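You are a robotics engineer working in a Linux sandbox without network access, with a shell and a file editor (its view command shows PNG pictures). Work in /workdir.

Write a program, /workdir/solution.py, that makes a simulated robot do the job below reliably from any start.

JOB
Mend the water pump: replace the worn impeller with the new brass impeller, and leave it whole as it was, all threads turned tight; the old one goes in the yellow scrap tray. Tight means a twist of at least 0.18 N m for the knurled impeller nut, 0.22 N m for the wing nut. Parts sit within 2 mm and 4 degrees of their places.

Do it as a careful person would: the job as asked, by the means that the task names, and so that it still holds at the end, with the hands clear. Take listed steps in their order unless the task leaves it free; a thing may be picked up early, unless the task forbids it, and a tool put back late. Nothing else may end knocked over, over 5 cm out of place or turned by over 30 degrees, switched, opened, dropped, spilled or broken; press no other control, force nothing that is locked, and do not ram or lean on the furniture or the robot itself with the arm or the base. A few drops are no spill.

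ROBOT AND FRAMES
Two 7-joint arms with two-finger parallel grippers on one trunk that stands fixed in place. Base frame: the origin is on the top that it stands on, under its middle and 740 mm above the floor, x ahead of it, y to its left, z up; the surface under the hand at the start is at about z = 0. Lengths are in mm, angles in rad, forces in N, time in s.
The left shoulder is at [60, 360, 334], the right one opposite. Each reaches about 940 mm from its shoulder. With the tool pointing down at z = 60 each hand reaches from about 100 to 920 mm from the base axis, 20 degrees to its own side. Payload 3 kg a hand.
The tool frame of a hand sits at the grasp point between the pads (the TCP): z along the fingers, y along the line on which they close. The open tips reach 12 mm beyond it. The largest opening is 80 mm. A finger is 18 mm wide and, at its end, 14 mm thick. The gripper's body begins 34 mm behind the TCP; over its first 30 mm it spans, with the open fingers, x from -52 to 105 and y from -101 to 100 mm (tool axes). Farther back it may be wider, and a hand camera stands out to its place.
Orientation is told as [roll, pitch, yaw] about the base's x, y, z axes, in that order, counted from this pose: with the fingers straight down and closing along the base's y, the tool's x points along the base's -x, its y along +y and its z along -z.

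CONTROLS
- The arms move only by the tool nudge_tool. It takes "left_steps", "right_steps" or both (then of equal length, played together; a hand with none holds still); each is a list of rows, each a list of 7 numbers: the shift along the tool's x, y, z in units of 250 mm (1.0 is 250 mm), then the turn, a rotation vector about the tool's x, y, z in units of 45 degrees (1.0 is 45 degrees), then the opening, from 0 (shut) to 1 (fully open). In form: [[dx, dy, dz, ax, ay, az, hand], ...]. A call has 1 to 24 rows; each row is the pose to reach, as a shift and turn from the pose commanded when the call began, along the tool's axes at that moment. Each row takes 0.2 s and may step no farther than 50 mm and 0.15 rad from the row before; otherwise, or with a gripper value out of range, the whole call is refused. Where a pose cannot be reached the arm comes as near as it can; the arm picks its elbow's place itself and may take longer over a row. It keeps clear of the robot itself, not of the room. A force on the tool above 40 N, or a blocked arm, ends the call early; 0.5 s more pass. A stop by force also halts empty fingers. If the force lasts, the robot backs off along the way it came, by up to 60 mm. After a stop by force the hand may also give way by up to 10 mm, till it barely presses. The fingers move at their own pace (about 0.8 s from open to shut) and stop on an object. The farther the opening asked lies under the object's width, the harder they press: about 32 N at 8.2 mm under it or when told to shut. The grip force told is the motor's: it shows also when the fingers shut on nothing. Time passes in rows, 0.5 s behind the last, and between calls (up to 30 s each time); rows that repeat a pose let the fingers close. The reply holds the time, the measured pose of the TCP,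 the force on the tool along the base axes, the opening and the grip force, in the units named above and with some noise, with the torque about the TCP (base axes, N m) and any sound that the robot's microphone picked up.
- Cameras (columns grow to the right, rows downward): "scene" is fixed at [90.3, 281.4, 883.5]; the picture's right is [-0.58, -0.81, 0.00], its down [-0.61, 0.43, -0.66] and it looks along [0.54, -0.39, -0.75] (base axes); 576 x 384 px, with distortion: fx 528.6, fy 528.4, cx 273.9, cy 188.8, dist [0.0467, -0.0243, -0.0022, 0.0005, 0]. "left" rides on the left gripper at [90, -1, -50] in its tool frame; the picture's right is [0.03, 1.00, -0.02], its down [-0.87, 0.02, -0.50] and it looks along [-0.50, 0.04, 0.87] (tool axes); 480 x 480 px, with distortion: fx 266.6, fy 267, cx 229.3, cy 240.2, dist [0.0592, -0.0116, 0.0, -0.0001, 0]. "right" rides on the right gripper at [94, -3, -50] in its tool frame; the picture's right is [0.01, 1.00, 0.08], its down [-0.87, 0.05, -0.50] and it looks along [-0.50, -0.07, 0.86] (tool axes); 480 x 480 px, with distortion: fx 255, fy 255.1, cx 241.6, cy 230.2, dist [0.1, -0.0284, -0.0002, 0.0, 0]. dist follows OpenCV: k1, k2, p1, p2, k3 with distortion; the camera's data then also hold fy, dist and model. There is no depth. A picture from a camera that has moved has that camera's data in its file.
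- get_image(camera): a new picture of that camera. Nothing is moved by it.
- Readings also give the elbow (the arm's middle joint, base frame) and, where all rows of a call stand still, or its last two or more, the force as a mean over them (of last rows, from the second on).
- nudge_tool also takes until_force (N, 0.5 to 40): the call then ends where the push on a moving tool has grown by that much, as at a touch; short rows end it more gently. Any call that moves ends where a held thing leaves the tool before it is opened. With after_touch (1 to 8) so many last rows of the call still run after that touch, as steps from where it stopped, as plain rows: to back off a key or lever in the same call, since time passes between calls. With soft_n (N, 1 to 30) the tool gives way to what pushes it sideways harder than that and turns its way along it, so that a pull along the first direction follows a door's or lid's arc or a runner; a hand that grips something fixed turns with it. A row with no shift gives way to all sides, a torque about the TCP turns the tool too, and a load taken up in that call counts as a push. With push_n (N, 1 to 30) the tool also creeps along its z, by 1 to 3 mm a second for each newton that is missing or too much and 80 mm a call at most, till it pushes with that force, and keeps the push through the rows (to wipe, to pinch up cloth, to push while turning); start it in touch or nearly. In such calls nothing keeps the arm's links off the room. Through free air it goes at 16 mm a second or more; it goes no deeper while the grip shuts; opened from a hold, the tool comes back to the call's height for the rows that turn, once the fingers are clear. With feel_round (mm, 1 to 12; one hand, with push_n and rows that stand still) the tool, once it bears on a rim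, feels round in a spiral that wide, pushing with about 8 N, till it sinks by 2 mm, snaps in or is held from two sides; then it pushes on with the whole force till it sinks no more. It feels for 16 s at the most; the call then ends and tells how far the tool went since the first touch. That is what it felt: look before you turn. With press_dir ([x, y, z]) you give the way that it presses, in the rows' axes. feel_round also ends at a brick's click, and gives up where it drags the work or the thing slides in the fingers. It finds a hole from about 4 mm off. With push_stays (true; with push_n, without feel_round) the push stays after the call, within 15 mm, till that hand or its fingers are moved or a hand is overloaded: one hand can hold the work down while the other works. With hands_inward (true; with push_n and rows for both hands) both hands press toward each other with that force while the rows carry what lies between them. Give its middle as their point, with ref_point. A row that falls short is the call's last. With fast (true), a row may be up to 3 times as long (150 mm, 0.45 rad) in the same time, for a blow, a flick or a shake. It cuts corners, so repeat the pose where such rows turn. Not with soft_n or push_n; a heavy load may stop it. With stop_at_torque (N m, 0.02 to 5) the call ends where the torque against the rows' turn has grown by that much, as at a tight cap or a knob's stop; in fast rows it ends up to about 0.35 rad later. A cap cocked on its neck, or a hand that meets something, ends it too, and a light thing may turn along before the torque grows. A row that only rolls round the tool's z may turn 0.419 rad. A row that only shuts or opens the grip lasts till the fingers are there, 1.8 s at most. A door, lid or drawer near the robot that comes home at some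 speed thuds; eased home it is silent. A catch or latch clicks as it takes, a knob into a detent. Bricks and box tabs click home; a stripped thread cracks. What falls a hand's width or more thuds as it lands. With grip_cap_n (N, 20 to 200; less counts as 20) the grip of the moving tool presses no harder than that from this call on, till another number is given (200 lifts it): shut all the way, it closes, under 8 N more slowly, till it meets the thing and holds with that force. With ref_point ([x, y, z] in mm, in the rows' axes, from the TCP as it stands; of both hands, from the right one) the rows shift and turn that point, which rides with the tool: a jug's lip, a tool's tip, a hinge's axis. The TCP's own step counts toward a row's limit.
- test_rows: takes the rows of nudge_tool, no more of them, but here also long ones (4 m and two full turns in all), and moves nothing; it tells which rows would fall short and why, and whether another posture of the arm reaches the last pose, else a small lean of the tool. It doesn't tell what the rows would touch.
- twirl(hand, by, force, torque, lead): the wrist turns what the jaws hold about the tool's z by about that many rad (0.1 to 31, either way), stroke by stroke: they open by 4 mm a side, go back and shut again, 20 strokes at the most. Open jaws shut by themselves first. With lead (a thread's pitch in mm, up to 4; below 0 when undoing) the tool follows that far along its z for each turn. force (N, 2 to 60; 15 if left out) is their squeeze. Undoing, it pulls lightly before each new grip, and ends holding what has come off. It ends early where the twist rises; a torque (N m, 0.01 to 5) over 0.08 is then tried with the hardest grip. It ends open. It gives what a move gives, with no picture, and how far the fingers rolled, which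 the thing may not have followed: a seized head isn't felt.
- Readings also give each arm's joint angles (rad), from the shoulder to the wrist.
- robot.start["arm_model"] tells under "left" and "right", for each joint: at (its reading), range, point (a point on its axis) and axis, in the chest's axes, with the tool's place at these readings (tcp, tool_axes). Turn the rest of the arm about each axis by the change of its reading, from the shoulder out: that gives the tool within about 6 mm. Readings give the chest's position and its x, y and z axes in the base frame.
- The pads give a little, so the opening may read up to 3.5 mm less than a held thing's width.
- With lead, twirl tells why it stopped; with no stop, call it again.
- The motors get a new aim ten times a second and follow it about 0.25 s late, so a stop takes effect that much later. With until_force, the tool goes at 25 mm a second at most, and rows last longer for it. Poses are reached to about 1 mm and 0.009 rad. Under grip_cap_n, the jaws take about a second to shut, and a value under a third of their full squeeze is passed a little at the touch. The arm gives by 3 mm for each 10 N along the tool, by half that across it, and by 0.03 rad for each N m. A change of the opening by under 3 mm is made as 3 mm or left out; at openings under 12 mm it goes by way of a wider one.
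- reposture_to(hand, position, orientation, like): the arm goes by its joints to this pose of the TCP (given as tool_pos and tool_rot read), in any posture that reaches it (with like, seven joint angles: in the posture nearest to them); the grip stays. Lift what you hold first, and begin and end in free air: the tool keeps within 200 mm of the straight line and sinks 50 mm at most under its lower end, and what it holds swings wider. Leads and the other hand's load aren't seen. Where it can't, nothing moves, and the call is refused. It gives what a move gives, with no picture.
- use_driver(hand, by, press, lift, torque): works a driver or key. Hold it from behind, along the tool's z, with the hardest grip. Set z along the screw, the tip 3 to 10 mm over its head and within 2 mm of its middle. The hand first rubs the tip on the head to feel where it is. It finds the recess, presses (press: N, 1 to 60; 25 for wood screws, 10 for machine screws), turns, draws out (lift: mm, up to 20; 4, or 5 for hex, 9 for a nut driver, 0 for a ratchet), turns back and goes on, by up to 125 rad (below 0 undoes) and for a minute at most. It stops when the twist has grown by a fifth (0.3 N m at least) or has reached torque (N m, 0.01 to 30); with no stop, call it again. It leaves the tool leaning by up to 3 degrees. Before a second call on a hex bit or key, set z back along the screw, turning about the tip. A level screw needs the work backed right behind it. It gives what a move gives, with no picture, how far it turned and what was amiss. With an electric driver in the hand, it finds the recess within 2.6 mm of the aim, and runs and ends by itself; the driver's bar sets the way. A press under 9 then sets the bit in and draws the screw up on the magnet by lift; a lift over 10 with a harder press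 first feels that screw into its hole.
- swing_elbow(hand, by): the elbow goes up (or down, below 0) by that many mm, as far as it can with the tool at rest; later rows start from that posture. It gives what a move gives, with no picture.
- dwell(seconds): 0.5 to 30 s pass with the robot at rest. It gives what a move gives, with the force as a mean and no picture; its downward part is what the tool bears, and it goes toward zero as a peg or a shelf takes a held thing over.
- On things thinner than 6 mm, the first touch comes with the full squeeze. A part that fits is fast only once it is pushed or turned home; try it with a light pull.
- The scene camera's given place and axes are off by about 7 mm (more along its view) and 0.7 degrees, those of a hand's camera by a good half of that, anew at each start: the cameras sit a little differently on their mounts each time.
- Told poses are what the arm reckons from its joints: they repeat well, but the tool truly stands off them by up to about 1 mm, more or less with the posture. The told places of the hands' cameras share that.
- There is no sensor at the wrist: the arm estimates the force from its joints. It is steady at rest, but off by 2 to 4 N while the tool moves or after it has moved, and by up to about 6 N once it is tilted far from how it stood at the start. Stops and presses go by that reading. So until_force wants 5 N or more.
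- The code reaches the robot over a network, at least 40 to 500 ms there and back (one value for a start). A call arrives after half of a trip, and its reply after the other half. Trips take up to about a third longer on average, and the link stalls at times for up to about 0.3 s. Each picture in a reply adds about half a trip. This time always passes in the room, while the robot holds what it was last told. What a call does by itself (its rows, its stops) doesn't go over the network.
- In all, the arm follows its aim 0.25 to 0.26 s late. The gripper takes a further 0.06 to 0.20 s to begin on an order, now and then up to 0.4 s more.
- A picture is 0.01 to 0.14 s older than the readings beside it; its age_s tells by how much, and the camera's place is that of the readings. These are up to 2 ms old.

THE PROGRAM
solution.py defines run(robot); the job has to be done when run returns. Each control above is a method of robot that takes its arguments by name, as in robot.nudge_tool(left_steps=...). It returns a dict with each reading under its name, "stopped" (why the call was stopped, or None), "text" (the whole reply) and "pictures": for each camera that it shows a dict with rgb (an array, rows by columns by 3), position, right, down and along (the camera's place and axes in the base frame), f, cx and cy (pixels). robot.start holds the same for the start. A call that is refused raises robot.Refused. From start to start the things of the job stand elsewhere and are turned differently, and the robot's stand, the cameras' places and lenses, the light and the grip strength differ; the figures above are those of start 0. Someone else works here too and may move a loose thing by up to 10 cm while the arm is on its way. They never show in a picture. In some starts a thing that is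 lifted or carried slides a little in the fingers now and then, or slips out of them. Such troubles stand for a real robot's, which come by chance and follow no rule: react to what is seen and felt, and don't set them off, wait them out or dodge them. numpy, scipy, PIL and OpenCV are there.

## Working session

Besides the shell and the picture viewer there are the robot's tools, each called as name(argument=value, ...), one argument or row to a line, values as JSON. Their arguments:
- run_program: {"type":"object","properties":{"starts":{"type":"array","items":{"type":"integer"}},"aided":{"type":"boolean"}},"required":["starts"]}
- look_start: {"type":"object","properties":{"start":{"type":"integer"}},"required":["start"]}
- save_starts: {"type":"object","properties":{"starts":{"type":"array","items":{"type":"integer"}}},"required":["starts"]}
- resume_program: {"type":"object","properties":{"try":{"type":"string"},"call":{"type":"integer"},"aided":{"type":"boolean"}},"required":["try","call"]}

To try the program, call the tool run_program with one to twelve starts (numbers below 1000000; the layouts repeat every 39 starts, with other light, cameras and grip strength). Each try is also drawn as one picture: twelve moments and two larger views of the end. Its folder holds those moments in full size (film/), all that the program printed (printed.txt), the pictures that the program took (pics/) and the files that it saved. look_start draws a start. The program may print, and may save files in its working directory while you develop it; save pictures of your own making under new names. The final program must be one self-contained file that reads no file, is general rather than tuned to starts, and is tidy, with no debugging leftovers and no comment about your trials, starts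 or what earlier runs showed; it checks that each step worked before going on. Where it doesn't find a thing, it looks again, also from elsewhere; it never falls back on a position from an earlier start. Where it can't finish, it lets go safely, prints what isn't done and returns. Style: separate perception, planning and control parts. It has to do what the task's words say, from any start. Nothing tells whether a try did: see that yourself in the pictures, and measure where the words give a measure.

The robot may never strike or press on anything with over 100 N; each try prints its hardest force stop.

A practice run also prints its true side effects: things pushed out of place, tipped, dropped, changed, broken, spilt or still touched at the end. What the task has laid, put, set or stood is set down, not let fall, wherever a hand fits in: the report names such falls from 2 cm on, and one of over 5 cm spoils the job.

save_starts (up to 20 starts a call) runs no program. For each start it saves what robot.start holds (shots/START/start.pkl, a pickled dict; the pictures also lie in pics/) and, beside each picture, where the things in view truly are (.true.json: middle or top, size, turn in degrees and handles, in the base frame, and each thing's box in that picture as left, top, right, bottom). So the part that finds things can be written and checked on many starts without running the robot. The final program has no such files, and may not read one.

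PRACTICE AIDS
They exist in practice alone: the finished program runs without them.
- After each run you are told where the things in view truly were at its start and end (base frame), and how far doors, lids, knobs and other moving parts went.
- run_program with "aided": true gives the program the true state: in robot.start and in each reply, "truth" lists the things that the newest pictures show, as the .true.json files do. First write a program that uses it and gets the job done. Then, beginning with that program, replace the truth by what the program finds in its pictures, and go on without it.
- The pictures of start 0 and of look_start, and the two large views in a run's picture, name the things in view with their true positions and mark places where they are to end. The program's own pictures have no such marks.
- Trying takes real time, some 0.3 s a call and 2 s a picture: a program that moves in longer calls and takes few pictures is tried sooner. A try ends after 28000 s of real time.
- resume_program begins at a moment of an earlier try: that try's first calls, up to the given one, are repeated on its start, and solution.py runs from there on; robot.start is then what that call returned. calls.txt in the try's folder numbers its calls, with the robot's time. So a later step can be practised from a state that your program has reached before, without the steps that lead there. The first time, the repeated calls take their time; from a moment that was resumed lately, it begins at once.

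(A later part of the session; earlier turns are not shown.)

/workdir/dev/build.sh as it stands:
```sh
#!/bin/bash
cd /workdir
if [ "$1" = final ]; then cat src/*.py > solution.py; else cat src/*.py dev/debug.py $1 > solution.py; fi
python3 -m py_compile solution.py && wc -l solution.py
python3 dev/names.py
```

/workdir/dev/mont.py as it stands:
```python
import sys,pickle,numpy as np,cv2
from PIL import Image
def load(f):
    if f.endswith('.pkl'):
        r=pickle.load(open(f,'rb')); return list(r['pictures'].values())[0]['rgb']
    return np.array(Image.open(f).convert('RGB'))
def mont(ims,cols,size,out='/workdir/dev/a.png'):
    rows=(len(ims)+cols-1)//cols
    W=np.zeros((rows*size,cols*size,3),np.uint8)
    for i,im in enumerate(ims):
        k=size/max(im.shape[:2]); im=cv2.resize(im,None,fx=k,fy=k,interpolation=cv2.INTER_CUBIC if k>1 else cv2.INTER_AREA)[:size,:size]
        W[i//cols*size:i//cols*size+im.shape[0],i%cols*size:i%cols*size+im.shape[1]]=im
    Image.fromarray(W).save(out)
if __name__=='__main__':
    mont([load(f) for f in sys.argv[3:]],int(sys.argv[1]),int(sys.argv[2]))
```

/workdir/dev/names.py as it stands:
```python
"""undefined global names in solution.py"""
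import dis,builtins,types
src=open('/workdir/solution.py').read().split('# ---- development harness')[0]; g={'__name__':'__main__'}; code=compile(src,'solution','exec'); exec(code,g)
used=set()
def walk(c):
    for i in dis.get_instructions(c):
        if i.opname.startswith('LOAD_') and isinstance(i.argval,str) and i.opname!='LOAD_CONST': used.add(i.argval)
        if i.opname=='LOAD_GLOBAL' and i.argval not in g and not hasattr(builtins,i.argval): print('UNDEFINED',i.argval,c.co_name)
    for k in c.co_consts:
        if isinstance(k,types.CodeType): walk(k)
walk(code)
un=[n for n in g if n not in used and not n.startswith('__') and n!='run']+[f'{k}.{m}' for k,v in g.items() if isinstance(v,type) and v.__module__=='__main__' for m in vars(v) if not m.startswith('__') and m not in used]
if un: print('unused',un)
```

```bash
cd /workdir; dev/build.sh; cat dev/lg.py; cat dev/env.py; cat dev/summ.py; ls runs | tail -5; ls runs/032*
```

```text
1750 solution.py
"""python3 dev/lg.py RUNDIR [from to] : compact call log"""
import sys,pickle,glob,numpy as np
from scipy.spatial.transform import Rotation
np.set_printoptions(suppress=True,precision=1,linewidth=250)
def records(d):
    if not d.startswith('/'): d=glob.glob('/workdir/runs/'+d)[0]
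    out=[]
    with open(d+'/log.pkl','rb') as f:
        while 1:
            try: out.append(pickle.load(f))
            except Exception: return out
NAMES={'first wing nut':'wing nut','second wing nut':'wing nut','cover':'pump inlet cover','knurled nut':'knurled impeller nut','worn impeller':'worn impeller','brass impeller':'new brass impeller'}
def tr(truth,name,p):
    ts=[t for t in truth or [] if t['name']==NAMES.get(name,name)]
    return min(ts,key=lambda t:np.linalg.norm(np.array(t['centre'])-p)) if ts else None
def foot(t): return np.r_[t['centre'][:2],t['foot_top_z'][0]]
def extra(rep): return [x[:150] for x in rep.get('text','').split('\n') if x and not x.startswith(('left_','right_','chest','time_s','stops so far')) and 'joints allow' not in x]
def lines(R):
    truth=None
    for r in R:
        if r['kind']=='call':
            rep=r['rep']; truth=rep.get('truth',truth); s=r['side']
            if r['name']=='get_image': yield r['n'],'pic',f"{r['n']} PIC {'/'.join(r['stack'])}"; continue
            if s is None: continue
            p=np.array(rep[s+'_tool_pos']); h=''
            if r['held']:
                t=tr(truth,r['held'],p)
                if t: h=f"HELD {(t['centre']-p)@Rotation.from_euler('xyz',rep[s+'_tool_rot']).as_matrix()@np.diag([-1,1,-1.])} tilt {t['tilt']}"
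            elif 'spin' in r['stack'] or 'screw_tight' in r['stack']:
                ts=[t for t in truth or [] if 'nut' in t['name']]
                if ts: t=min(ts,key=lambda t:np.linalg.norm(np.array(t['centre'])-p)); h=f"nut {t['centre']} y{t['yaw']} t{t['tilt']}"
            yield r['n'],('stop' if extra(rep) else 'call'),f"{r['n']} t{rep['time_s']:.0f} {'/'.join(r['stack'][-3:])} {p} {' '.join('%.3f'%a for a in rep[s+'_tool_rot'])} F{np.array(rep[s+'_force']).round()} Mz{rep[s+'_moment'][2]} w{rep[s+'_width']} g{rep[s+'_finger_force']:.0f} {h} {' | '.join(x.replace('the force on the tool changed by as much as was asked','TOUCH').split('; the commanded')[0] for x in extra(rep))}"
        elif r['kind']=='print': yield r['n'],'print',f"{r['n']} PRINT {r['text']}"
        elif r['kind']=='see':
            res=r['result']
            if r['name'].startswith('locate') and res and res[1]:
                sc,p=res; t=tr(truth,p['name'],p['position']); per=60 if 'impeller' in p['name'] else 180
                h={'cover':46.2,'worn impeller':26.1,'brass impeller':26.1}.get(p['name'],20)*p['scale']/2
                e=f"err {p['position']+p['axes'][:,2]*h-t['centre']} dyaw {(np.degrees(np.arctan2(p['axes'][1,0],p['axes'][0,0]))-t['yaw']+per/2)%per-per/2:.1f} tilt {np.degrees(np.arccos(min(1,p['axes'][2,2]))):.0f}/{t['tilt']}" if t else ''
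                yield r['n'],'see',f"{r['n']} SEE {r['stack'][-1]} {r['name'][7:]} {p['name']} {sc:.2f} {p['position']} rise {(p['position']-p['seat'])[2]:.1f} {e}"
            else: yield r['n'],'see',f"{r['n']} SEE {r['name']} {res}"
if __name__=='__main__':
    a=sys.argv; R=records(a[1])
    if len(a)>3:
        for n,k,l in lines(R):
            if int(a[2])<=n<=int(a[3]): print(l)
    else:
        for n,k,l in lines(R):
            if k in (a[2].split(',') if len(a)>2 else ('see','print','stop')): print(l)
import sys,glob,pickle,time
sys.path.insert(0,'/workdir/dev')
from mont import mont
for f in sorted(glob.glob('/workdir/src/*.py')): exec(compile(open(f).read(),f,'exec'),globals())
np.set_printoptions(suppress=True,precision=2,linewidth=220)
def load(f,mount=None):
    r=pickle.load(open(f,'rb')); v=View(list(r['pictures'].values())[0]); v.truth=r.get('truth'); v.tool=r.get('tool'); v.rec=r
    if v.tool: v.pose=hand_pose(v.tool[0],v.tool[1],0); v.hide_fingers(v.pose,v.tool[2])
    if mount is None: mount=r.get('mount')
    if mount is not None: v.correct(mount)
    return v
def rgb(v): return (np.exp(v.tone)-25).round().clip(0,255).astype(np.uint8)
def draw(v,o,k=500,box=None,col=(255,0,0)):
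    px,n,seen=v.edges_of(o)
    im=rgb(v); im[v.valid==0]=im[v.valid==0]*.7
    c=(px.max(0)+px.min(0))/2; h=int(box or (px.max(0)-px.min(0)).max()*.6+5)
    M=np.array([[k/2/h,0,k/2-c[0]*k/2/h],[0,k/2/h,k/2-c[1]*k/2/h]])
    im=cv2.warpAffine(im,M,(k,k),flags=cv2.INTER_CUBIC)
    for p in px[seen]: cv2.circle(im,tuple(int(round(a)) for a in M@[*p,1]),1,col,-1)
    return im
def TT(v,n,near=None):
    ts=[t for t in v.truth if n in t['name']]
    if not ts: return None
    near=v.tool[0] if near is None else near
    return min(ts,key=lambda t:np.linalg.norm(np.array(t['centre'])-near))
from lg import records,tr,foot
np.set_printoptions(suppress=True,precision=2,linewidth=220)
def view_of(r):
    p=dict(list(r['pics'].values())[0]); p['rgb']=cv2.imdecode(p['png'],1); v=View(p)
    if r['kw']['camera']!='scene': v.correct(r['mount']); v.hide_fingers(r['pose'],r['width'])
    v.rec=r; v.truth=r['rep'].get('truth'); v.pose=r['pose']; v.n=r['n']; return v
def pics(R,word=None): return [r for r in R if r['kind']=='call' and r['name']=='get_image' and (word is None or word in r['stack'])]
def pump_of(R):
    d,m=[r for r in R if r['kind']=='see' and r['name']=='measure_pump'][-1]['result']; return Pump(**d),m
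def kind_of(name): return WING_NUT if 'wing' in name else KNURLED_NUT if 'knurled' in name else COVER if 'cover' in name else IMPELLER
def part_of(d): return Part(d['name'],kind_of(d['name']),d['scale'],d['seat'],d['position'],d['axes'])
def start_of(R): return [r for r in R if r['kind']=='start'][0]['rep']
def survey_views(R):
    pump,m=pump_of(R); V=[]
    for r in pics(R,'survey')[-10:]: r['mount']=m; V.append(view_of(r))
    return V
def planner_of(R,n=10**9):
    pump,m=pump_of(R); V=survey_views(R); b=Bench(V,pump); tray=find_tray(V[:6],b); P={}
    for r in R:
        if r['kind']=='see' and r['n']<=n and r['name'].startswith('locate') and r['stack'][-1]!='hunt' and r['result'][0]>.25 and 'check_hold' not in r['stack']: P[r['result'][1]['name']]=part_of(r['result'][1])
    b.add_top(tray.holds(b.places)|(apart(b.places,P['brass impeller'].position)<50))
    return Planner(Reach(start_of(R),V[0].rec['side']),pump,b,tray,list(P.values())),P
def drops(pat='026*'):
    for d in sorted(glob.glob('/workdir/runs/'+pat)):
        R=records(d); P=pics(R,'dropped'); seen=[]
        for k in range(len(P)//4):
            V=[view_of(r) for r in P[4*k:4*k+4]]; name=['first wing nut','second wing nut','knurled nut'][k]
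            ts=[t for v in V[::-1] for t in v.truth if t['name']==('wing nut' if k<2 else 'knurled impeller nut') and all(apart(t['centre'],o)>8 for o in seen) and (k or t['centre'][2]<100) and t['centre'][2]>-50]
            if ts: seen.append(ts[0]['centre']); yield d,R,name,V,ts[0]
def inspections(pat):
    for d in sorted(glob.glob('/workdir/runs/'+pat)):
        R=records(d); P=pics(R); pump,m=pump_of(R)
        for r in R:
            if r['kind']=='see' and r['name']=='locate_lying' and r['stack'][-1]=='inspect':
                Q=[q for q in P if q['n']<=r['n']][-3:]; p=part_of(r['result'][1]); t=tr(sum([q['rep']['truth'] for q in Q],[]),p.name,p.middle)
                yield d[-11:].strip('/'),r,Q,pump,p,t
import json,glob,pickle,numpy as np
for s in range(40):
    th={}
    for c in ['scene','left','right']:
        for t in json.load(open(f'shots/{s}/pics/000_{c}.true.json'))['things']:
            th[t['name']]=t
    st=pickle.load(open(f'shots/{s}/start.pkl','rb'))
    c=th['pump inlet cover']; 
    f=lambda n: (str([int(v) for v in th[n]['centre'][:2]])+' y%d'%th[n]['yaw']+' t%d'%th[n]['tilt']) if n in th else '-'
    print(s,'P',f('pump inlet cover'),int(c['size'][0]),'I',f('new brass impeller'),'T',f('yellow scrap tray'),'L',f('leaflet'),[k for k in th if k not in('pump inlet cover','new brass impeller','yellow scrap tray','leaflet','pan','wing nut','knurled impeller nut')])
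032_start21
032_start28
032_start33
032_start5
032_start7
runs/032_start0:
calls.txt
film
film.png
log.pkl
pics
printed.txt
solution.py

runs/032_start14:
calls.txt
film
film.png
log.pkl
pics
printed.txt
solution.py

runs/032_start2:
calls.txt
film
film.png
log.pkl
pics
printed.txt
solution.py

runs/032_start21:
calls.txt
film
film.png
log.pkl
pics
printed.txt
solution.py

runs/032_start28:
calls.txt
film
film.png
log.pkl
pics
printed.txt
solution.py

runs/032_start33:
calls.txt
film
film.png
log.pkl
pics
printed.txt
solution.py

runs/032_start5:
calls.txt
film
film.png
log.pkl
pics
printed.txt
solution.py

runs/032_start7:
calls.txt
film
film.png
log.pkl
pics
printed.txt
solution.py
```

run_program(
  starts=[3,7,12,21,30,33,4,6,8,10,11,13],
  aided=true,
)

```text
start 3: the program ran to its end; ended at 951 s after 517 calls; force stops 0; side effects: wp impeller is still touched; picture: runs/033_start3/film.png
truly, at the start (base frame, mm): new brass impeller middle [769.0, 87.0, 6.0], turned -75.0 degrees; pump inlet cover middle [719.0, -71.0, 158.0], turned -168.0 degrees; knurled impeller nut middle [719.0, -71.0, 159.0], turned -59.0 degrees; wing nut middle [787.0, -56.0, 156.0], turned 120.0 degrees; wing nut middle [651.0, -86.0, 155.0], turned -167.0 degrees; pan top [434.0, -82.0, -4.0], turned 149.0 degrees; leaflet middle [798.0, -276.0, 119.0], turned -174.0 degrees; yellow scrap tray middle [434.0, -82.0, 7.0], turned 149.0 degrees
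truly, at the end (base frame, mm): new brass impeller middle [769.0, 87.0, 208.0], turned -74.0 degrees; pump inlet cover middle [550.0, 40.0, 17.0], turned -168.0 degrees; knurled impeller nut middle [478.0, -321.0, 2.0], turned -134.0 degrees; wing nut middle [318.0, -22.0, 3.0], turned -30.0 degrees; wing nut middle [459.0, -241.0, 3.0], turned 62.0 degrees; worn impeller middle [435.0, -79.0, 10.0], turned -138.0 degrees; pan top [434.0, -82.0, -4.0], turned 149.0 degrees; leaflet middle [798.0, -276.0, 119.0], turned -174.0 degrees; yellow scrap tray middle [434.0, -82.0, 7.0], turned 149.0 degrees
497 not done: the arm refused a move (it found no way there; nothing moved)

start 7: the program ran to its end; ended at 1323 s after 721 calls; force stops 0; side effects: none; picture: runs/033_start7/film.png
truly, at the start (base frame, mm): new brass impeller middle [473.0, 116.0, 7.0], turned -10.0 degrees; pump inlet cover middle [714.0, 52.0, 170.0], turned -166.0 degrees; knurled impeller nut middle [714.0, 52.0, 170.0], turned -166.0 degrees; wing nut middle [787.0, 71.0, 168.0], turned 65.0 degrees; wing nut middle [642.0, 34.0, 168.0], turned -77.0 degrees; pan top [441.0, -115.0, -4.0], turned -123.0 degrees; leaflet middle [816.0, -214.0, 121.0], turned -170.0 degrees
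truly, at the end (base frame, mm): pump inlet cover middle [715.0, 52.0, 170.0], turned -166.0 degrees; knurled impeller nut middle [714.0, 52.0, 170.0], turned 86.0 degrees; wing nut middle [787.0, 71.0, 166.0], turned 10.0 degrees; wing nut middle [642.0, 34.0, 166.0], turned 179.0 degrees; worn impeller middle [441.0, -116.0, 11.0], turned 177.0 degrees; pan top [441.0, -115.0, -4.0], turned -123.0 degrees; yellow scrap tray middle [441.0, -115.0, 7.0], turned -123.0 degrees
721 done

start 12: the program ran to its end; ended at 1460 s after 774 calls; force stops 0; side effects: none; picture: runs/033_start12/film.png
truly, at the start (base frame, mm): new brass impeller middle [420.0, -165.0, 7.0], turned 85.0 degrees; pump inlet cover middle [615.0, -292.0, 158.0], turned 172.0 degrees; knurled impeller nut middle [615.0, -292.0, 157.0], turned 172.0 degrees; wing nut middle [683.0, -302.0, 155.0], turned 25.0 degrees; wing nut middle [546.0, -283.0, 154.0], turned 172.0 degrees; pan top [320.0, -337.0, -2.0], turned -178.0 degrees; leaflet middle [569.0, -562.0, 132.0], turned 175.0 degrees; yellow scrap tray middle [320.0, -337.0, 9.0], turned -178.0 degrees
truly, at the end (base frame, mm): new brass impeller middle [615.0, -293.0, 134.0], turned 53.0 degrees; pump inlet cover middle [615.0, -293.0, 158.0], turned 172.0 degrees; knurled impeller nut middle [615.0, -292.0, 157.0], turned 106.0 degrees; wing nut middle [683.0, -302.0, 153.0], turned -52.0 degrees; wing nut middle [546.0, -283.0, 153.0], turned -40.0 degrees; worn impeller middle [339.0, -337.0, 11.0], turned 102.0 degrees; pan top [320.0, -337.0, -2.0], turned -178.0 degrees; yellow scrap tray middle [320.0, -337.0, 9.0], turned -178.0 degrees
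774 done

start 21: the program ran to its end; ended at 1883 s after 948 calls; force stops 0; side effects: none; picture: runs/033_start21/film.png
truly, at the start (base frame, mm): new brass impeller middle [648.0, -46.0, 14.0], turned 137.0 degrees; pump inlet cover middle [677.0, -209.0, 168.0], turned 178.0 degrees; knurled impeller nut middle [677.0, -209.0, 168.0], turned 178.0 degrees; wing nut middle [749.0, -211.0, 164.0], turned 178.0 degrees; wing nut middle [606.0, -207.0, 164.0], turned 178.0 degrees; pan top [438.0, -142.0, 4.0], turned 106.0 degrees; leaflet middle [561.0, -420.0, 143.0], turned 177.0 degrees
truly, at the end (base frame, mm): new brass impeller middle [677.0, -209.0, 144.0], turned 118.0 degrees; pump inlet cover middle [678.0, -209.0, 168.0], turned 179.0 degrees; knurled impeller nut middle [677.0, -209.0, 168.0], turned 158.0 degrees; wing nut middle [749.0, -211.0, 164.0], turned -28.0 degrees; wing nut middle [606.0, -207.0, 164.0], turned -24.0 degrees; worn impeller middle [438.0, -142.0, 18.0], turned 173.0 degrees; pan top [438.0, -142.0, 4.0], turned 106.0 degrees; leaflet middle [561.0, -420.0, 143.0], turned 177.0 degrees; yellow scrap tray middle [438.0, -142.0, 15.0], turned 106.0 degrees
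948 done

start 30: the program ran to its end; ended at 1686 s after 931 calls; force stops 0; side effects: none; picture: runs/033_start30/film.png
truly, at the start (base frame, mm): new brass impeller middle [553.0, 308.0, 13.0], turned -23.0 degrees; pump inlet cover middle [768.0, 289.0, 167.0], turned -149.0 degrees; knurled impeller nut middle [768.0, 289.0, 168.0], turned 74.0 degrees; wing nut middle [829.0, 325.0, 164.0], turned 29.0 degrees; wing nut middle [708.0, 252.0, 162.0], turned -149.0 degrees; pan top [531.0, 109.0, 3.0], turned -157.0 degrees; yellow scrap tray middle [531.0, 109.0, 13.0], turned -157.0 degrees
truly, at the end (base frame, mm): pump inlet cover middle [768.0, 289.0, 166.0], turned -149.0 degrees; knurled impeller nut middle [768.0, 289.0, 166.0], turned 61.0 degrees; wing nut middle [829.0, 325.0, 162.0], turned 145.0 degrees; wing nut middle [708.0, 252.0, 162.0], turned -52.0 degrees; worn impeller middle [530.0, 106.0, 17.0], turned 162.0 degrees; pan top [531.0, 109.0, 3.0], turned -157.0 degrees; yellow scrap tray middle [531.0, 109.0, 13.0], turned -157.0 degrees
931 done

start 33: the program ran to its end; ended at 1409 s after 800 calls; force stops 0; side effects: none; picture: runs/033_start33/film.png
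truly, at the start (base frame, mm): new brass impeller middle [555.0, -108.0, 6.0], turned 144.0 degrees; pump inlet cover middle [624.0, -244.0, 155.0], turned 176.0 degrees; knurled impeller nut middle [624.0, -244.0, 155.0], turned 162.0 degrees; wing nut middle [692.0, -249.0, 151.0], turned 176.0 degrees; wing nut middle [556.0, -240.0, 151.0], turned 176.0 degrees; pan top [413.0, -267.0, -3.0], turned 29.0 degrees; leaflet middle [544.0, -525.0, 131.0], turned 175.0 degrees; yellow scrap tray middle [413.0, -267.0, 8.0], turned 29.0 degrees
truly, at the end (base frame, mm): new brass impeller middle [624.0, -244.0, 131.0], turned 117.0 degrees; pump inlet cover middle [625.0, -244.0, 155.0], turned 176.0 degrees; knurled impeller nut middle [624.0, -244.0, 154.0], turned -129.0 degrees; wing nut middle [692.0, -249.0, 151.0], turned 7.0 degrees; wing nut middle [556.0, -240.0, 151.0], turned 33.0 degrees; worn impeller middle [413.0, -267.0, 10.0], turned -170.0 degrees; pan top [413.0, -267.0, -3.0], turned 29.0 degrees; leaflet middle [544.0, -525.0, 131.0], turned 175.0 degrees; yellow scrap tray middle [413.0, -267.0, 8.0], turned 29.0 degrees
800 done

start 4: the program ran to its end; ended at 1364 s after 744 calls; force stops 0; side effects: none; picture: runs/033_start4/film.png
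truly, at the start (base frame, mm): new brass impeller middle [359.0, -50.0, 13.0], turned -98.0 degrees; pump inlet cover middle [685.0, -92.0, 175.0], turned -171.0 degrees; knurled impeller nut middle [685.0, -92.0, 175.0], turned 10.0 degrees; wing nut middle [759.0, -80.0, 173.0], turned 72.0 degrees; wing nut middle [612.0, -103.0, 171.0], turned -171.0 degrees; pan top [416.0, -203.0, 2.0], turned -175.0 degrees
truly, at the end (base frame, mm): new brass impeller middle [686.0, -92.0, 149.0], turned -110.0 degrees; pump inlet cover middle [686.0, -91.0, 175.0], turned -171.0 degrees; knurled impeller nut middle [685.0, -92.0, 174.0], turned -136.0 degrees; wing nut middle [759.0, -80.0, 171.0], turned -35.0 degrees; wing nut middle [612.0, -103.0, 171.0], turned 164.0 degrees; worn impeller middle [418.0, -206.0, 17.0], turned 162.0 degrees; pan top [416.0, -203.0, 2.0], turned -175.0 degrees; yellow scrap tray middle [416.0, -203.0, 13.0], turned -175.0 degrees
744 done

start 6: the program ran to its end; ended at 1668 s after 803 calls; force stops 0; side effects: none; picture: runs/033_start6/film.png
truly, at the start (base frame, mm): new brass impeller middle [457.0, 12.0, 7.0], turned 57.0 degrees; pump inlet cover middle [705.0, -71.0, 172.0], turned -173.0 degrees; knurled impeller nut middle [705.0, -71.0, 173.0], turned 7.0 degrees; wing nut middle [781.0, -62.0, 170.0], turned -42.0 degrees; wing nut middle [630.0, -80.0, 168.0], turned -173.0 degrees; pan top [418.0, -178.0, -4.0], turned -173.0 degrees
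truly, at the end (base frame, mm): new brass impeller middle [705.0, -71.0, 146.0], turned 9.0 degrees; pump inlet cover middle [705.0, -71.0, 172.0], turned -173.0 degrees; knurled impeller nut middle [705.0, -71.0, 172.0], turned 64.0 degrees; wing nut middle [781.0, -62.0, 168.0], turned 163.0 degrees; wing nut middle [630.0, -80.0, 168.0], turned 170.0 degrees; worn impeller middle [417.0, -179.0, 11.0], turned 176.0 degrees; pan top [418.0, -178.0, -4.0], turned -173.0 degrees; yellow scrap tray middle [418.0, -178.0, 6.0], turned -173.0 degrees
803 done

start 8: the program ran to its end; ended at 1354 s after 657 calls; force stops 0; side effects: none; picture: runs/033_start8/film.png
truly, at the start (base frame, mm): new brass impeller middle [471.0, 48.0, 11.0], turned -100.0 degrees; pump inlet cover middle [739.0, -4.0, 169.0], turned -170.0 degrees; knurled impeller nut middle [739.0, -4.0, 170.0], turned -100.0 degrees; wing nut middle [811.0, 9.0, 166.0], turned 138.0 degrees; wing nut middle [667.0, -17.0, 167.0], turned 91.0 degrees; pan top [552.0, -94.0, 0.0], turned -176.0 degrees; yellow scrap tray middle [552.0, -94.0, 12.0], turned -176.0 degrees
truly, at the end (base frame, mm): pump inlet cover middle [739.0, -4.0, 169.0], turned -169.0 degrees; knurled impeller nut middle [739.0, -4.0, 169.0], turned -9.0 degrees; wing nut middle [811.0, 9.0, 165.0], turned -7.0 degrees; wing nut middle [667.0, -17.0, 165.0], turned -46.0 degrees; worn impeller middle [550.0, -95.0, 15.0], turned 146.0 degrees; pan top [552.0, -94.0, 0.0], turned -176.0 degrees; yellow scrap tray middle [552.0, -94.0, 12.0], turned -176.0 degrees
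657 done

start 10: the program ran to its end; ended at 1516 s after 858 calls; force stops 0; side effects: none; picture: runs/033_start10/film.png
truly, at the start (base frame, mm): new brass impeller middle [507.0, 29.0, 7.0], turned 72.0 degrees; pump inlet cover middle [712.0, 17.0, 153.0], turned -167.0 degrees; knurled impeller nut middle [712.0, 17.0, 152.0], turned -167.0 degrees; wing nut middle [778.0, 33.0, 150.0], turned -135.0 degrees; wing nut middle [647.0, 2.0, 150.0], turned -7.0 degrees; pan top [425.0, -145.0, -2.0], turned -154.0 degrees
truly, at the end (base frame, mm): pump inlet cover middle [713.0, 17.0, 153.0], turned -167.0 degrees; knurled impeller nut middle [712.0, 17.0, 152.0], turned 179.0 degrees; wing nut middle [778.0, 33.0, 149.0], turned 147.0 degrees; wing nut middle [647.0, 2.0, 149.0], turned -36.0 degrees; worn impeller middle [425.0, -147.0, 11.0], turned 159.0 degrees; pan top [425.0, -145.0, -2.0], turned -154.0 degrees; yellow scrap tray middle [425.0, -145.0, 9.0], turned -154.0 degrees
858 done

start 11: the program ran to its end; ended at 421 s after 225 calls; force stops 0; side effects: wp wing0 is still touched; picture: runs/033_start11/film.png
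truly, at the start (base frame, mm): new brass impeller middle [569.0, -4.0, 12.0], turned 179.0 degrees; pump inlet cover middle [712.0, -21.0, 179.0], turned -167.0 degrees; knurled impeller nut middle [712.0, -21.0, 179.0], turned -33.0 degrees; wing nut middle [787.0, -4.0, 175.0], turned -167.0 degrees; wing nut middle [638.0, -39.0, 176.0], turned 125.0 degrees; pan top [395.0, -109.0, 1.0], turned -161.0 degrees; leaflet middle [761.0, -296.0, 140.0], turned -168.0 degrees
truly, at the end (base frame, mm): new brass impeller middle [569.0, -4.0, 12.0], turned 179.0 degrees; pump inlet cover middle [712.0, -21.0, 179.0], turned -167.0 degrees; knurled impeller nut middle [712.0, -21.0, 179.0], turned -33.0 degrees; wing nut middle [787.0, -5.0, 240.0], turned 25.0 degrees; wing nut middle [492.0, 68.0, 8.0], turned 105.0 degrees; pan top [395.0, -109.0, 1.0], turned -161.0 degrees; leaflet middle [761.0, -296.0, 140.0], turned -168.0 degrees
205 not done: the arm refused a move (it found no way there; nothing moved)

start 13: the program ran to its end; ended at 1610 s after 793 calls; force stops 0; side effects: none; picture: runs/033_start13/film.png
truly, at the start (base frame, mm): new brass impeller middle [661.0, 7.0, 6.0], turned -18.0 degrees; pump inlet cover middle [681.0, -153.0, 170.0], turned -178.0 degrees; knurled impeller nut middle [681.0, -153.0, 170.0], turned -178.0 degrees; wing nut middle [757.0, -151.0, 166.0], turned -178.0 degrees; wing nut middle [606.0, -155.0, 167.0], turned 114.0 degrees; pan top [398.0, -169.0, -5.0], turned -165.0 degrees; leaflet middle [606.0, -432.0, 134.0], turned -179.0 degrees; yellow scrap tray middle [398.0, -169.0, 6.0], turned -165.0 degrees
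truly, at the end (base frame, mm): new brass impeller middle [681.0, -153.0, 144.0], turned -118.0 degrees; pump inlet cover middle [682.0, -153.0, 170.0], turned -178.0 degrees; knurled impeller nut middle [681.0, -153.0, 170.0], turned -115.0 degrees; wing nut middle [757.0, -151.0, 166.0], turned -23.0 degrees; wing nut middle [606.0, -155.0, 166.0], turned 130.0 degrees; worn impeller middle [398.0, -169.0, 10.0], turned -169.0 degrees; pan top [398.0, -169.0, -5.0], turned -165.0 degrees; yellow scrap tray middle [398.0, -169.0, 6.0], turned -165.0 degrees; leaflet middle [606.0, -432.0, 134.0], turned -179.0 degrees
793 done
```

```bash
cd /workdir; python3 dev/lg.py 033_start11 175 208 | cut -c1-230; echo; python3 dev/lg.py 033_start3 466 482 | cut -c1-230; tail -5 runs/033_start11/calls.txt | cut -c1-400;  tail -5 runs/033_start3/calls.txt | cut -c1-400
```

```text
175 t379 pursue/recover [787.9  -4.8 244.2] -0.002 0.084 -2.704 F[-0. -1. -0.] Mz0.15 w17.4 g33 HELD [-1.2 -0.2  4.1] tilt 0 
175 PRINT the arm refused a move (it found no way there; nothing moved); trying again
176 t380 pursue/recover/grip [787.9  -4.8 244.2] -0.002 0.084 -2.704 F[-0. -1. -0.] Mz0.15 w17.4 g33 HELD [-1.2 -0.2  4.1] tilt 0 
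177 t381 pursue/recover [787.9  -4.8 244.2] -0.002 0.084 -2.704 F[-0. -1. -0.] Mz0.14 w17.4 g33 HELD [-1.2 -0.2  4.1] tilt 0 
177 PRINT the arm refused a move (it found no way there; nothing moved); trying again
178 t383 pursue/recover/grip [787.9  -4.8 244.2] -0.002 0.084 -2.704 F[-0. -1. -0.] Mz0.14 w17.4 g33 HELD [-1.2 -0.2  4.1] tilt 0 
179 t384 pursue/recover [787.9  -4.8 244.2] -0.002 0.084 -2.704 F[-0. -1. -0.] Mz0.15 w17.4 g32 HELD [-1.2 -0.2  4.1] tilt 0 
179 PRINT the arm refused a move (it found no way there; nothing moved); trying again
180 t386 pursue/recover/grip [787.9  -4.8 244.2] -0.002 0.084 -2.704 F[-0. -1. -0.] Mz0.14 w17.4 g33 HELD [-1.2 -0.2  4.1] tilt 0 
181 t387 pursue/recover [787.9  -4.8 244.2] -0.002 0.084 -2.704 F[-0. -1. -0.] Mz0.14 w17.4 g33 HELD [-1.2 -0.2  4.1] tilt 0 
181 PRINT the arm refused a move (it found no way there; nothing moved); trying again
182 t389 pursue/recover/grip [787.9  -4.8 244.2] -0.002 0.084 -2.704 F[-0. -1. -0.] Mz0.14 w17.4 g33 HELD [-1.2 -0.2  4.1] tilt 0 
183 t390 pursue/recover [787.9  -4.8 244.2] -0.002 0.084 -2.704 F[-0. -1. -0.] Mz0.14 w17.4 g34 HELD [-1.2 -0.2  4.1] tilt 0 
183 PRINT the arm refused a move (it found no way there; nothing moved); trying again
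184 t392 pursue/recover/grip [787.9  -4.8 244.2] -0.002 0.084 -2.704 F[-0. -1. -0.] Mz0.15 w17.4 g33 HELD [-1.2 -0.2  4.1] tilt 0 
185 t393 pursue/recover [787.9  -4.8 244.2] -0.002 0.084 -2.704 F[-0. -1. -0.] Mz0.14 w17.4 g34 HELD [-1.2 -0.2  4.1] tilt 0 
185 PRINT the arm refused a move (it found no way there; nothing moved); trying again
186 t395 pursue/recover/grip [787.9  -4.8 244.2] -0.002 0.084 -2.704 F[-0. -1. -0.] Mz0.14 w17.4 g32 HELD [-1.2 -0.2  4.1] tilt 0 
187 t395 pursue/recover [787.9  -4.8 244.2] -0.002 0.084 -2.704 F[-0. -1. -0.] Mz0.15 w17.4 g34 HELD [-1.2 -0.2  4.1] tilt 0 
187 PRINT the arm refused a move (it found no way there; nothing moved); trying again
188 t397 pursue/recover/grip [787.9  -4.8 244.2] -0.002 0.084 -2.704 F[-0. -1. -0.] Mz0.14 w17.4 g33 HELD [-1.2 -0.2  4.1] tilt 0 
189 t398 pursue/recover [787.9  -4.8 244.2] -0.002 0.084 -2.704 F[-0. -1. -0.] Mz0.15 w17.4 g33 HELD [-1.2 -0.2  4.1] tilt 0 
189 PRINT the arm refused a move (it found no way there; nothing moved); trying again
190 t400 pursue/recover/grip [787.9  -4.8 244.2] -0.002 0.084 -2.704 F[-0. -1. -0.] Mz0.15 w17.4 g33 HELD [-1.2 -0.2  4.1] tilt 0 
191 t401 pursue/recover [787.9  -4.8 244.2] -0.002 0.084 -2.704 F[-0. -1. -0.] Mz0.15 w17.4 g33 HELD [-1.2 -0.2  4.1] tilt 0 
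191 PRINT the arm refused a move (it found no way there; nothing moved); trying again
192 t403 pursue/recover/grip [787.9  -4.8 244.2] -0.002 0.084 -2.704 F[-0. -1. -0.] Mz0.15 w17.4 g32 HELD [-1.2 -0.2  4.1] tilt 0 
193 t404 pursue/recover [787.9  -4.8 244.2] -0.002 0.084 -2.704 F[-0. -1. -0.] Mz0.15 w17.4 g33 HELD [-1.2 -0.2  4.1] tilt 0 
193 PRINT the arm refused a move (it found no way there; nothing moved); trying again
194 t405 pursue/recover/grip [787.9  -4.8 244.2] -0.002 0.084 -2.704 F[-0. -1. -0.] Mz0.15 w17.4 g33 HELD [-1.2 -0.2  4.1] tilt 0 
195 t406 pursue/recover [787.9  -4.8 244.2] -0.002 0.084 -2.704 F[-0. -1. -0.] Mz0.14 w17.4 g33 HELD [-1.2 -0.2  4.1] tilt 0 
195 PRINT the arm refused a move (it found no way there; nothing moved); trying again
196 t408 pursue/recover/grip [787.9  -4.8 244.2] -0.002 0.084 -2.704 F[-0. -1. -0.] Mz0.15 w17.4 g33 HELD [-1.2 -0.2  4.1] tilt 0 
197 t409 pursue/recover [787.9  -4.8 244.2] -0.002 0.084 -2.704 F[-0. -1. -0.] Mz0.15 w17.4 g33 HELD [-1.2 -0.2  4.1] tilt 0 
197 PRINT the arm refused a move (it found no way there; nothing moved); trying again
198 t411 pursue/recover/grip [787.9  -4.8 244.2] -0.002 0.084 -2.704 F[-0. -1. -0.] Mz0.15 w17.4 g33 HELD [-1.2 -0.2  4.1] tilt 0 
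199 t412 pursue/recover [787.9  -4.8 244.2] -0.002 0.084 -2.704 F[-0. -1. -0.] Mz0.16 w17.4 g33 HELD [-1.2 -0.2  4.1] tilt 0 
199 PRINT the arm refused a move (it found no way there; nothing moved); trying again
200 t414 pursue/recover/grip [787.9  -4.8 244.2] -0.002 0.084 -2.704 F[-0. -1. -0.] Mz0.15 w17.4 g33 HELD [-1.2 -0.2  4.1] tilt 0 
201 t414 pursue/recover [787.9  -4.8 244.2] -0.002 0.084 -2.704 F[-0. -1. -0.] Mz0.15 w17.4 g33 HELD [-1.2 -0.2  4.1] tilt 0 
201 PRINT the arm refused a move (it found no way there; nothing moved); trying again
202 t416 pursue/recover/grip [787.9  -4.8 244.2] -0.002 0.084 -2.704 F[-0. -1. -0.] Mz0.15 w17.4 g33 HELD [-1.2 -0.2  4.1] tilt 0 
203 t417 pursue/recover [787.9  -4.8 244.2] -0.002 0.084 -2.704 F[-0. -1. -0.] Mz0.15 w17.4 g33 HELD [-1.2 -0.2  4.1] tilt 0 
203 PRINT the arm refused a move (it found no way there; nothing moved); trying again
204 t419 pursue/recover/grip [787.9  -4.8 244.2] -0.002 0.084 -2.704 F[-0. -1. -0.] Mz0.15 w17.4 g33 HELD [-1.2 -0.2  4.1] tilt 0 
205 t420 pursue/recover [787.9  -4.8 244.2] -0.002 0.084 -2.704 F[-0. -1. -0.] Mz0.14 w17.4 g32 HELD [-1.2 -0.2  4.1] tilt 0 
205 PRINT the arm refused a move (it found no way there; nothing moved); trying again
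205 PRINT not done: the arm refused a move (it found no way there; nothing moved)

466 t908 pursue/recover/grip [766.9  88.  221.3] -0.002 0.848 2.658 F[-4.  1. -4.] Mz0.03 w23.8 g39 HELD [-8.4 -0.1 10.5] tilt 0 
467 t909 pursue/recover [766.9  88.  221.3] -0.002 0.848 2.658 F[-4.  1. -4.] Mz0.02 w23.8 g40 HELD [-8.4 -0.1 10.5] tilt 0 
467 PRINT the arm refused a move (it found no way there; nothing moved); trying again
468 t911 pursue/recover/grip [766.9  88.  221.3] -0.002 0.848 2.658 F[-4.  1. -4.] Mz0.02 w23.8 g39 HELD [-8.4 -0.1 10.5] tilt 0 
469 t912 pursue/recover [766.9  88.  221.3] -0.002 0.848 2.658 F[-4.  1. -4.] Mz0.03 w23.8 g39 HELD [-8.4 -0.1 10.5] tilt 0 
469 PRINT the arm refused a move (it found no way there; nothing moved); trying again
470 t914 pursue/recover/grip [766.9  88.  221.3] -0.002 0.848 2.658 F[-4.  1. -4.] Mz0.04 w23.8 g39 HELD [-8.4 -0.1 10.5] tilt 0 
471 t915 pursue/recover [766.9  88.  221.3] -0.002 0.848 2.658 F[-4.  1. -4.] Mz0.03 w23.8 g39 HELD [-8.4 -0.1 10.5] tilt 0 
471 PRINT the arm refused a move (it found no way there; nothing moved); trying again
472 t916 pursue/recover/grip [766.9  88.  221.3] -0.002 0.848 2.658 F[-4.  1. -4.] Mz0.04 w23.8 g39 HELD [-8.4 -0.1 10.5] tilt 0 
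473 t917 pursue/recover [766.9  88.  221.3] -0.002 0.848 2.658 F[-4.  1. -4.] Mz0.03 w23.8 g39 HELD [-8.4 -0.1 10.5] tilt 0 
473 PRINT the arm refused a move (it found no way there; nothing moved); trying again
474 t919 pursue/recover/grip [766.9  88.  221.3] -0.002 0.848 2.658 F[-4.  1. -4.] Mz0.02 w23.8 g39 HELD [-8.4 -0.1 10.5] tilt 0 
475 t920 pursue/recover [766.9  88.  221.3] -0.002 0.848 2.658 F[-4.  1. -4.] Mz0.03 w23.8 g39 HELD [-8.4 -0.1 10.5] tilt 0 
475 PRINT the arm refused a move (it found no way there; nothing moved); trying again
476 t922 pursue/recover/grip [766.9  88.  221.3] -0.002 0.848 2.658 F[-4.  1. -4.] Mz0.03 w23.8 g39 HELD [-8.4 -0.1 10.5] tilt 0 
477 t923 pursue/recover [766.9  88.  221.3] -0.002 0.848 2.658 F[-4.  1. -3.] Mz0.03 w23.8 g39 HELD [-8.4 -0.1 10.5] tilt 0 
477 PRINT the arm refused a move (it found no way there; nothing moved); trying again
478 t924 pursue/recover/grip [766.9  88.  221.3] -0.002 0.848 2.658 F[-4.  1. -4.] Mz0.03 w23.8 g39 HELD [-8.4 -0.1 10.5] tilt 0 
479 t925 pursue/recover [766.9  88.  221.3] -0.002 0.848 2.658 F[-4.  1. -4.] Mz0.03 w23.8 g39 HELD [-8.4 -0.1 10.5] tilt 0 
479 PRINT the arm refused a move (it found no way there; nothing moved); trying again
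480 t927 pursue/recover/grip [766.9  88.  221.3] -0.002 0.848 2.658 F[-4.  1. -4.] Mz0.03 w23.8 g38 HELD [-8.4 -0.1 10.5] tilt 0 
481 t928 pursue/recover [766.9  88.  221.3] -0.002 0.848 2.658 F[-4.  1. -3.] Mz0.03 w23.8 g39 HELD [-8.4 -0.1 10.5] tilt 0 
481 PRINT the arm refused a move (it found no way there; nothing moved); trying again
482 t930 pursue/recover/grip [766.9  88.  221.3] -0.002 0.848 2.658 F[-4.  1. -4.] Mz0.03 w23.8 g39 HELD [-8.4 -0.1 10.5] tilt 0 
201 414.5 s nudge_tool
202 416.3 s nudge_tool
203 417.2 s nudge_tool
204 419.0 s nudge_tool
205 419.9 s nudge_tool
493 944.5 s nudge_tool
494 946.2 s nudge_tool
495 947.1 s nudge_tool
496 948.8 s nudge_tool
497 949.8 s nudge_tool
```

```bash
cd /workdir; for s in 3 7 12 21 30 33 4 6 8 10 11 13; do echo "== $s"; python3 dev/lg.py 033_start$s print | grep -v "found no way" | cut -c1-160; done
```

```text
== 3
== 7
539 PRINT knurled nut: tight at 0.26 N m
642 PRINT first wing nut: tight at 0.88 N m
719 PRINT second wing nut: tight at 1.03 N m
721 PRINT done
== 12
197 PRINT it slipped out of the fingers; trying again
561 PRINT knurled nut: tight at 0.44 N m
674 PRINT first wing nut: tight at 0.93 N m
772 PRINT second wing nut: tight at 0.86 N m
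774 PRINT done
== 21
427 PRINT it slipped out of the fingers; trying again
769 PRINT knurled nut: tight at 0.39 N m
873 PRINT first wing nut: tight at 0.69 N m
946 PRINT second wing nut: tight at 0.86 N m
948 PRINT done
== 30
492 PRINT it slipped out of the fingers; trying again
708 PRINT knurled nut: tight at 0.24 N m
718 PRINT the fingers missed the cover; trying again
849 PRINT first wing nut: tight at 0.92 N m
929 PRINT second wing nut: tight at 0.95 N m
931 PRINT done
== 33
460 PRINT it slipped out of the fingers; trying again
598 PRINT knurled nut: tight at 0.40 N m
610 PRINT it slipped out of the fingers; trying again
731 PRINT first wing nut: tight at 0.89 N m
798 PRINT second wing nut: tight at 0.70 N m
800 PRINT done
== 4
565 PRINT knurled nut: tight at 0.50 N m
666 PRINT first wing nut: tight at 0.76 N m
742 PRINT second wing nut: tight at 0.88 N m
744 PRINT done
== 6
377 PRINT it slipped out of the fingers; trying again
440 PRINT it slipped out of the fingers; trying again
631 PRINT knurled nut: tight at 0.32 N m
729 PRINT first wing nut: tight at 0.61 N m
801 PRINT second wing nut: tight at 0.76 N m
803 PRINT done
== 8
478 PRINT knurled nut: tight at 0.47 N m
583 PRINT first wing nut: tight at 1.02 N m
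655 PRINT second wing nut: tight at 0.62 N m
657 PRINT done
== 10
661 PRINT knurled nut: tight at 0.32 N m
778 PRINT first wing nut: tight at 0.77 N m
856 PRINT second wing nut: tight at 0.90 N m
858 PRINT done
== 11
== 13
414 PRINT it slipped out of the fingers; trying again
609 PRINT knurled nut: tight at 0.57 N m
718 PRINT first wing nut: tight at 1.04 N m
791 PRINT second wing nut: tight at 0.73 N m
793 PRINT done
```

```bash
cd /workdir; python3 dev/lg.py 033_start11 160 169 | cut -c1-230; echo; python3 dev/lg.py 033_start3 435 461 | cut -c1-230; cat dev/slips.py; cat dev/elbow.py
```

```text
160 t359 take/reach_to/travel [787.   -4.5 215.1] -0.004 0.080 -2.703 F[-0.  0.  1.] Mz0.15 w31.9 g0  
161 t360 park/take/settle [787.1  -4.4 195.1] -0.004 0.080 -2.703 F[-1.  0.  1.] Mz0.07 w31.9 g0  
162 t361 park/take/settle [787.1  -3.9 191.1] 0.005 0.084 -2.703 F[-1. -0.  1.] Mz0.08 w31.9 g0  
163 t362 park/take/settle [787.5  -4.6 187.4] -0.002 0.075 -2.703 F[-1.  1.  0.] Mz0.06 w31.9 g0  
164 t364 take/seize/grip [787.5  -4.4 187.7] 0.000 0.077 -2.704 F[-1.  1.  1.] Mz0.12 w17.4 g33  
165 t365 park/take/seize [787.2  -4.7 195.2] 0.000 0.077 -2.704 F[-1.  0. -2.] Mz0.04 w17.4 g33 HELD [-0.2 -0.7  4.2] tilt 0 
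166 t366 pursue/park/take [787.4  -4.7 207.5] 0.000 0.077 -2.704 F[-0. -1. -2.] Mz-0.03 w17.4 g33 HELD [-0.8  0.1  4.4] tilt 0 
167 t368 carry/reach_to/travel [787.9  -4.9 244.1] -0.002 0.084 -2.704 F[-0. -1. -1.] Mz0.14 w17.4 g34 HELD [-1.2 -0.3  4. ] tilt 0 
167 PRINT the arm refused a move (it found no way there; nothing moved); trying again
168 t369 pursue/recover/grip [787.9  -4.8 244.2] -0.002 0.084 -2.704 F[-0. -1. -0.] Mz0.14 w17.4 g33 HELD [-1.2 -0.2  4.1] tilt 0 
169 t370 pursue/recover [787.9  -4.8 244.2] -0.002 0.084 -2.704 F[-0. -1. -0.] Mz0.14 w17.4 g33 HELD [-1.2 -0.2  4.1] tilt 0 
169 PRINT the arm refused a move (it found no way there; nothing moved); trying again

435 t837 set_down/release/grip [434.5 -78.5  23.5] 0.001 0.002 1.833 F[-0.  1. -1.] Mz-0.03 w36.4 g0 HELD [ 0.6 -0.4 13.5] tilt 0 
436 t838 put_in_tray/set_down/release [434.6 -79.1  48.1] 0.001 0.002 1.833 F[ 0.  2. -1.] Mz-0.13 w36.4 g0  
437 t841 find/see_on_bench/reach_to [434.8 -79.   85. ] 0.001 0.002 1.833 F[ 0.  2. -2.] Mz-0.17 w39.2 g0  
438 t842 find/see_on_bench/grip [434.9 -79.   84.9] 0.001 0.002 1.833 F[ 0.  2. -2.] Mz-0.17 w79.2 g0  
439 PIC pursue/scrap/find/see_on_bench/look
439 SEE see_on_bench standing worn impeller 0.74 [435.1 -78.6  -4.1] rise -123.6 err [ 0.1  0.4 -0.4] dyaw 2.6 tilt 0/0
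440 t845 inspect/reach_to/travel [434.9 -79.2 220.7] 0.000 0.002 1.833 F[-1.  2. -2.] Mz-0.03 w79.2 g0  
441 t848 reach_to/travel/swing_to [755.2  83.7 220.3] -0.037 0.134 -2.836 F[ 0.  2. -0.] Mz0.05 w79.2 g0  
442 t853 inspect/reach_to/travel [754.9  83.1 130.9] -0.035 0.117 -2.838 F[0. 2. 1.] Mz0.18 w79.2 g0  
443 PIC pursue/fit/find/see_on_bench/inspect/look
444 t855 inspect/reach_to/travel [754.7  82.8 219.6] -0.037 0.133 -2.838 F[-1.  0. -2.] Mz0.14 w79.2 g0  
445 t858 reach_to/travel/swing_to [772.8 102.  220.5] -0.190 -0.192 1.368 F[-2.  1. -1.] Mz0.0 w79.2 g0  
446 t860 inspect/reach_to/travel [772.7 102.3 146.3] -0.178 -0.183 1.369 F[-0.  2.  1.] Mz0.1 w79.2 g0  
447 PIC pursue/fit/find/see_on_bench/inspect/look
448 t862 inspect/reach_to/travel [772.4 102.6 220.4] -0.187 -0.190 1.369 F[ 0.  0. -1.] Mz0.13 w79.2 g0  
449 t866 reach_to/travel/swing_to [779.9  77.7 219.9] 0.222 -0.065 -0.759 F[-2.  2. -1.] Mz0.1 w79.2 g0  
450 t869 inspect/reach_to/travel [780.   77.5 146.1] 0.215 -0.063 -0.757 F[-1.  1.  2.] Mz0.15 w79.2 g0  
451 PIC pursue/fit/find/see_on_bench/inspect/look
451 SEE inspect standing brass impeller 0.71 [768.7  87.4  -8.1] rise -127.6 err [-0.3  0.4 -0.5] dyaw 2.6 tilt 0/0
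451 SEE inspect lying brass impeller 0.71 [768.7  87.4  -8. ] rise -127.5 err [-0.3  0.3 -0.3] dyaw 2.6 tilt 0/0
452 t873 bring_out/reach_to/travel [779.8  77.5 221. ] 0.225 -0.065 -0.759 F[-0.  1. -2.] Mz0.08 w33.6 g0  
453 t879 reach_to/travel/swing_to [779.9  77.7 221.1] -0.201 0.115 2.634 F[-1.  2.  0.] Mz0.05 w33.6 g0  
454 t881 bring_out/reach_to/travel [767.5  87.9 220.1] -0.002 0.850 2.658 F[-2.  1. -1.] Mz-0.12 w33.6 g0  
455 t888 bring_out/reach_to/travel [766.9  88.   54.2] -0.002 0.848 2.658 F[-3.  1. -0.] Mz0.07 w33.6 g0  
456 t893 fit/bring_out/lower [766.7  88.4  19.7] -0.002 0.848 2.658 F[-1.  1. -1.] Mz0.0 w33.6 g0  
457 t894 bring_out/seize/grip [766.7  88.3  19.6] -0.002 0.848 2.658 F[-1.  1. -1.] Mz0.0 w23.8 g39  
458 t896 fit/bring_out/seize [766.6  88.4  27.7] -0.002 0.848 2.658 F[-1.  0. -3.] Mz-0.06 w23.8 g39 HELD [-8.4  0.1 11.1] tilt 0 
459 t899 put_aside/reach_to/travel [766.8  88.1 221. ] 0.000 0.848 2.660 F[-3.  1. -4.] Mz-0.01 w23.8 g39 HELD [-8.1 -0.  10.4] tilt 0 
459 PRINT the arm refused a move (it found no way there; nothing moved); trying again
460 t900 pursue/recover/grip [766.9  88.  221.3] -0.002 0.848 2.658 F[-4.  1. -4.] Mz0.01 w23.8 g39 HELD [-8.4 -0.1 10.5] tilt 0 
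461 t901 pursue/recover [766.9  88.  221.3] -0.002 0.848 2.658 F[-4.  1. -4.] Mz0.01 w23.8 g39 HELD [-8.4 -0.1 10.5] tilt 0 
461 PRINT the arm refused a move (it found no way there; nothing moved); trying again
from lg import *
for d in sum([sorted(glob.glob('/workdir/runs/'+a)) for a in sys.argv[1:]],[]):
    C=[r for r in records(d) if r['kind']=='call']
    for i,r in enumerate(C):
        if 'left the tool' in str(r['rep'].get('stopped')) and r['held']:
            s=r['side']; p=np.array(r['rep'][s+'_tool_pos']); t=None
            for q in C[i+2:i+16]:
                if q['name']=='get_image' and not t: t=tr(q['rep'].get('truth'),r['held'],p)
            print(d[-11:],r['n'],r['held'],'/'.join(r['stack'][:6]),p,t and (t['centre'],t['tilt']))
from lg import *
for d in sum([sorted(glob.glob('/workdir/runs/'+a)) for a in sys.argv[2:]],[]):
    out=[];worst=(0,0,'');last=None; ymin=(0,0,'')
    for r in records(d):
        if r['kind']=='call' and r['name']!='get_image' and r['side']:
            s=r['side']; sh=np.array([60,360 if s=='left' else -360]); p=np.array(r['rep'][s+'_tool_pos'][:2])-sh; e=np.array(r['rep'][s+'_elbow'][:2])-sh
            o=(p[0]*e[1]-p[1]*e[0])/np.linalg.norm(p)
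            if abs(o)>abs(worst[0]): worst=(round(o),r['n'],r['stack'][-2])
            if e[1]<ymin[0]: ymin=(round(e[1]),r['n'],r['stack'][-2])
            if 'spin' in r['stack'] and 'grip' not in r['stack'] and 'settle' not in r['stack']: out.append('%d'%o)
            elif r['name']=='reposture_to' and out and out[-1]!='\n': out.append('\n')
    print(d[-11:],s,worst,ymin)
    if sys.argv[1]=='v': print(' '.join(out))
```

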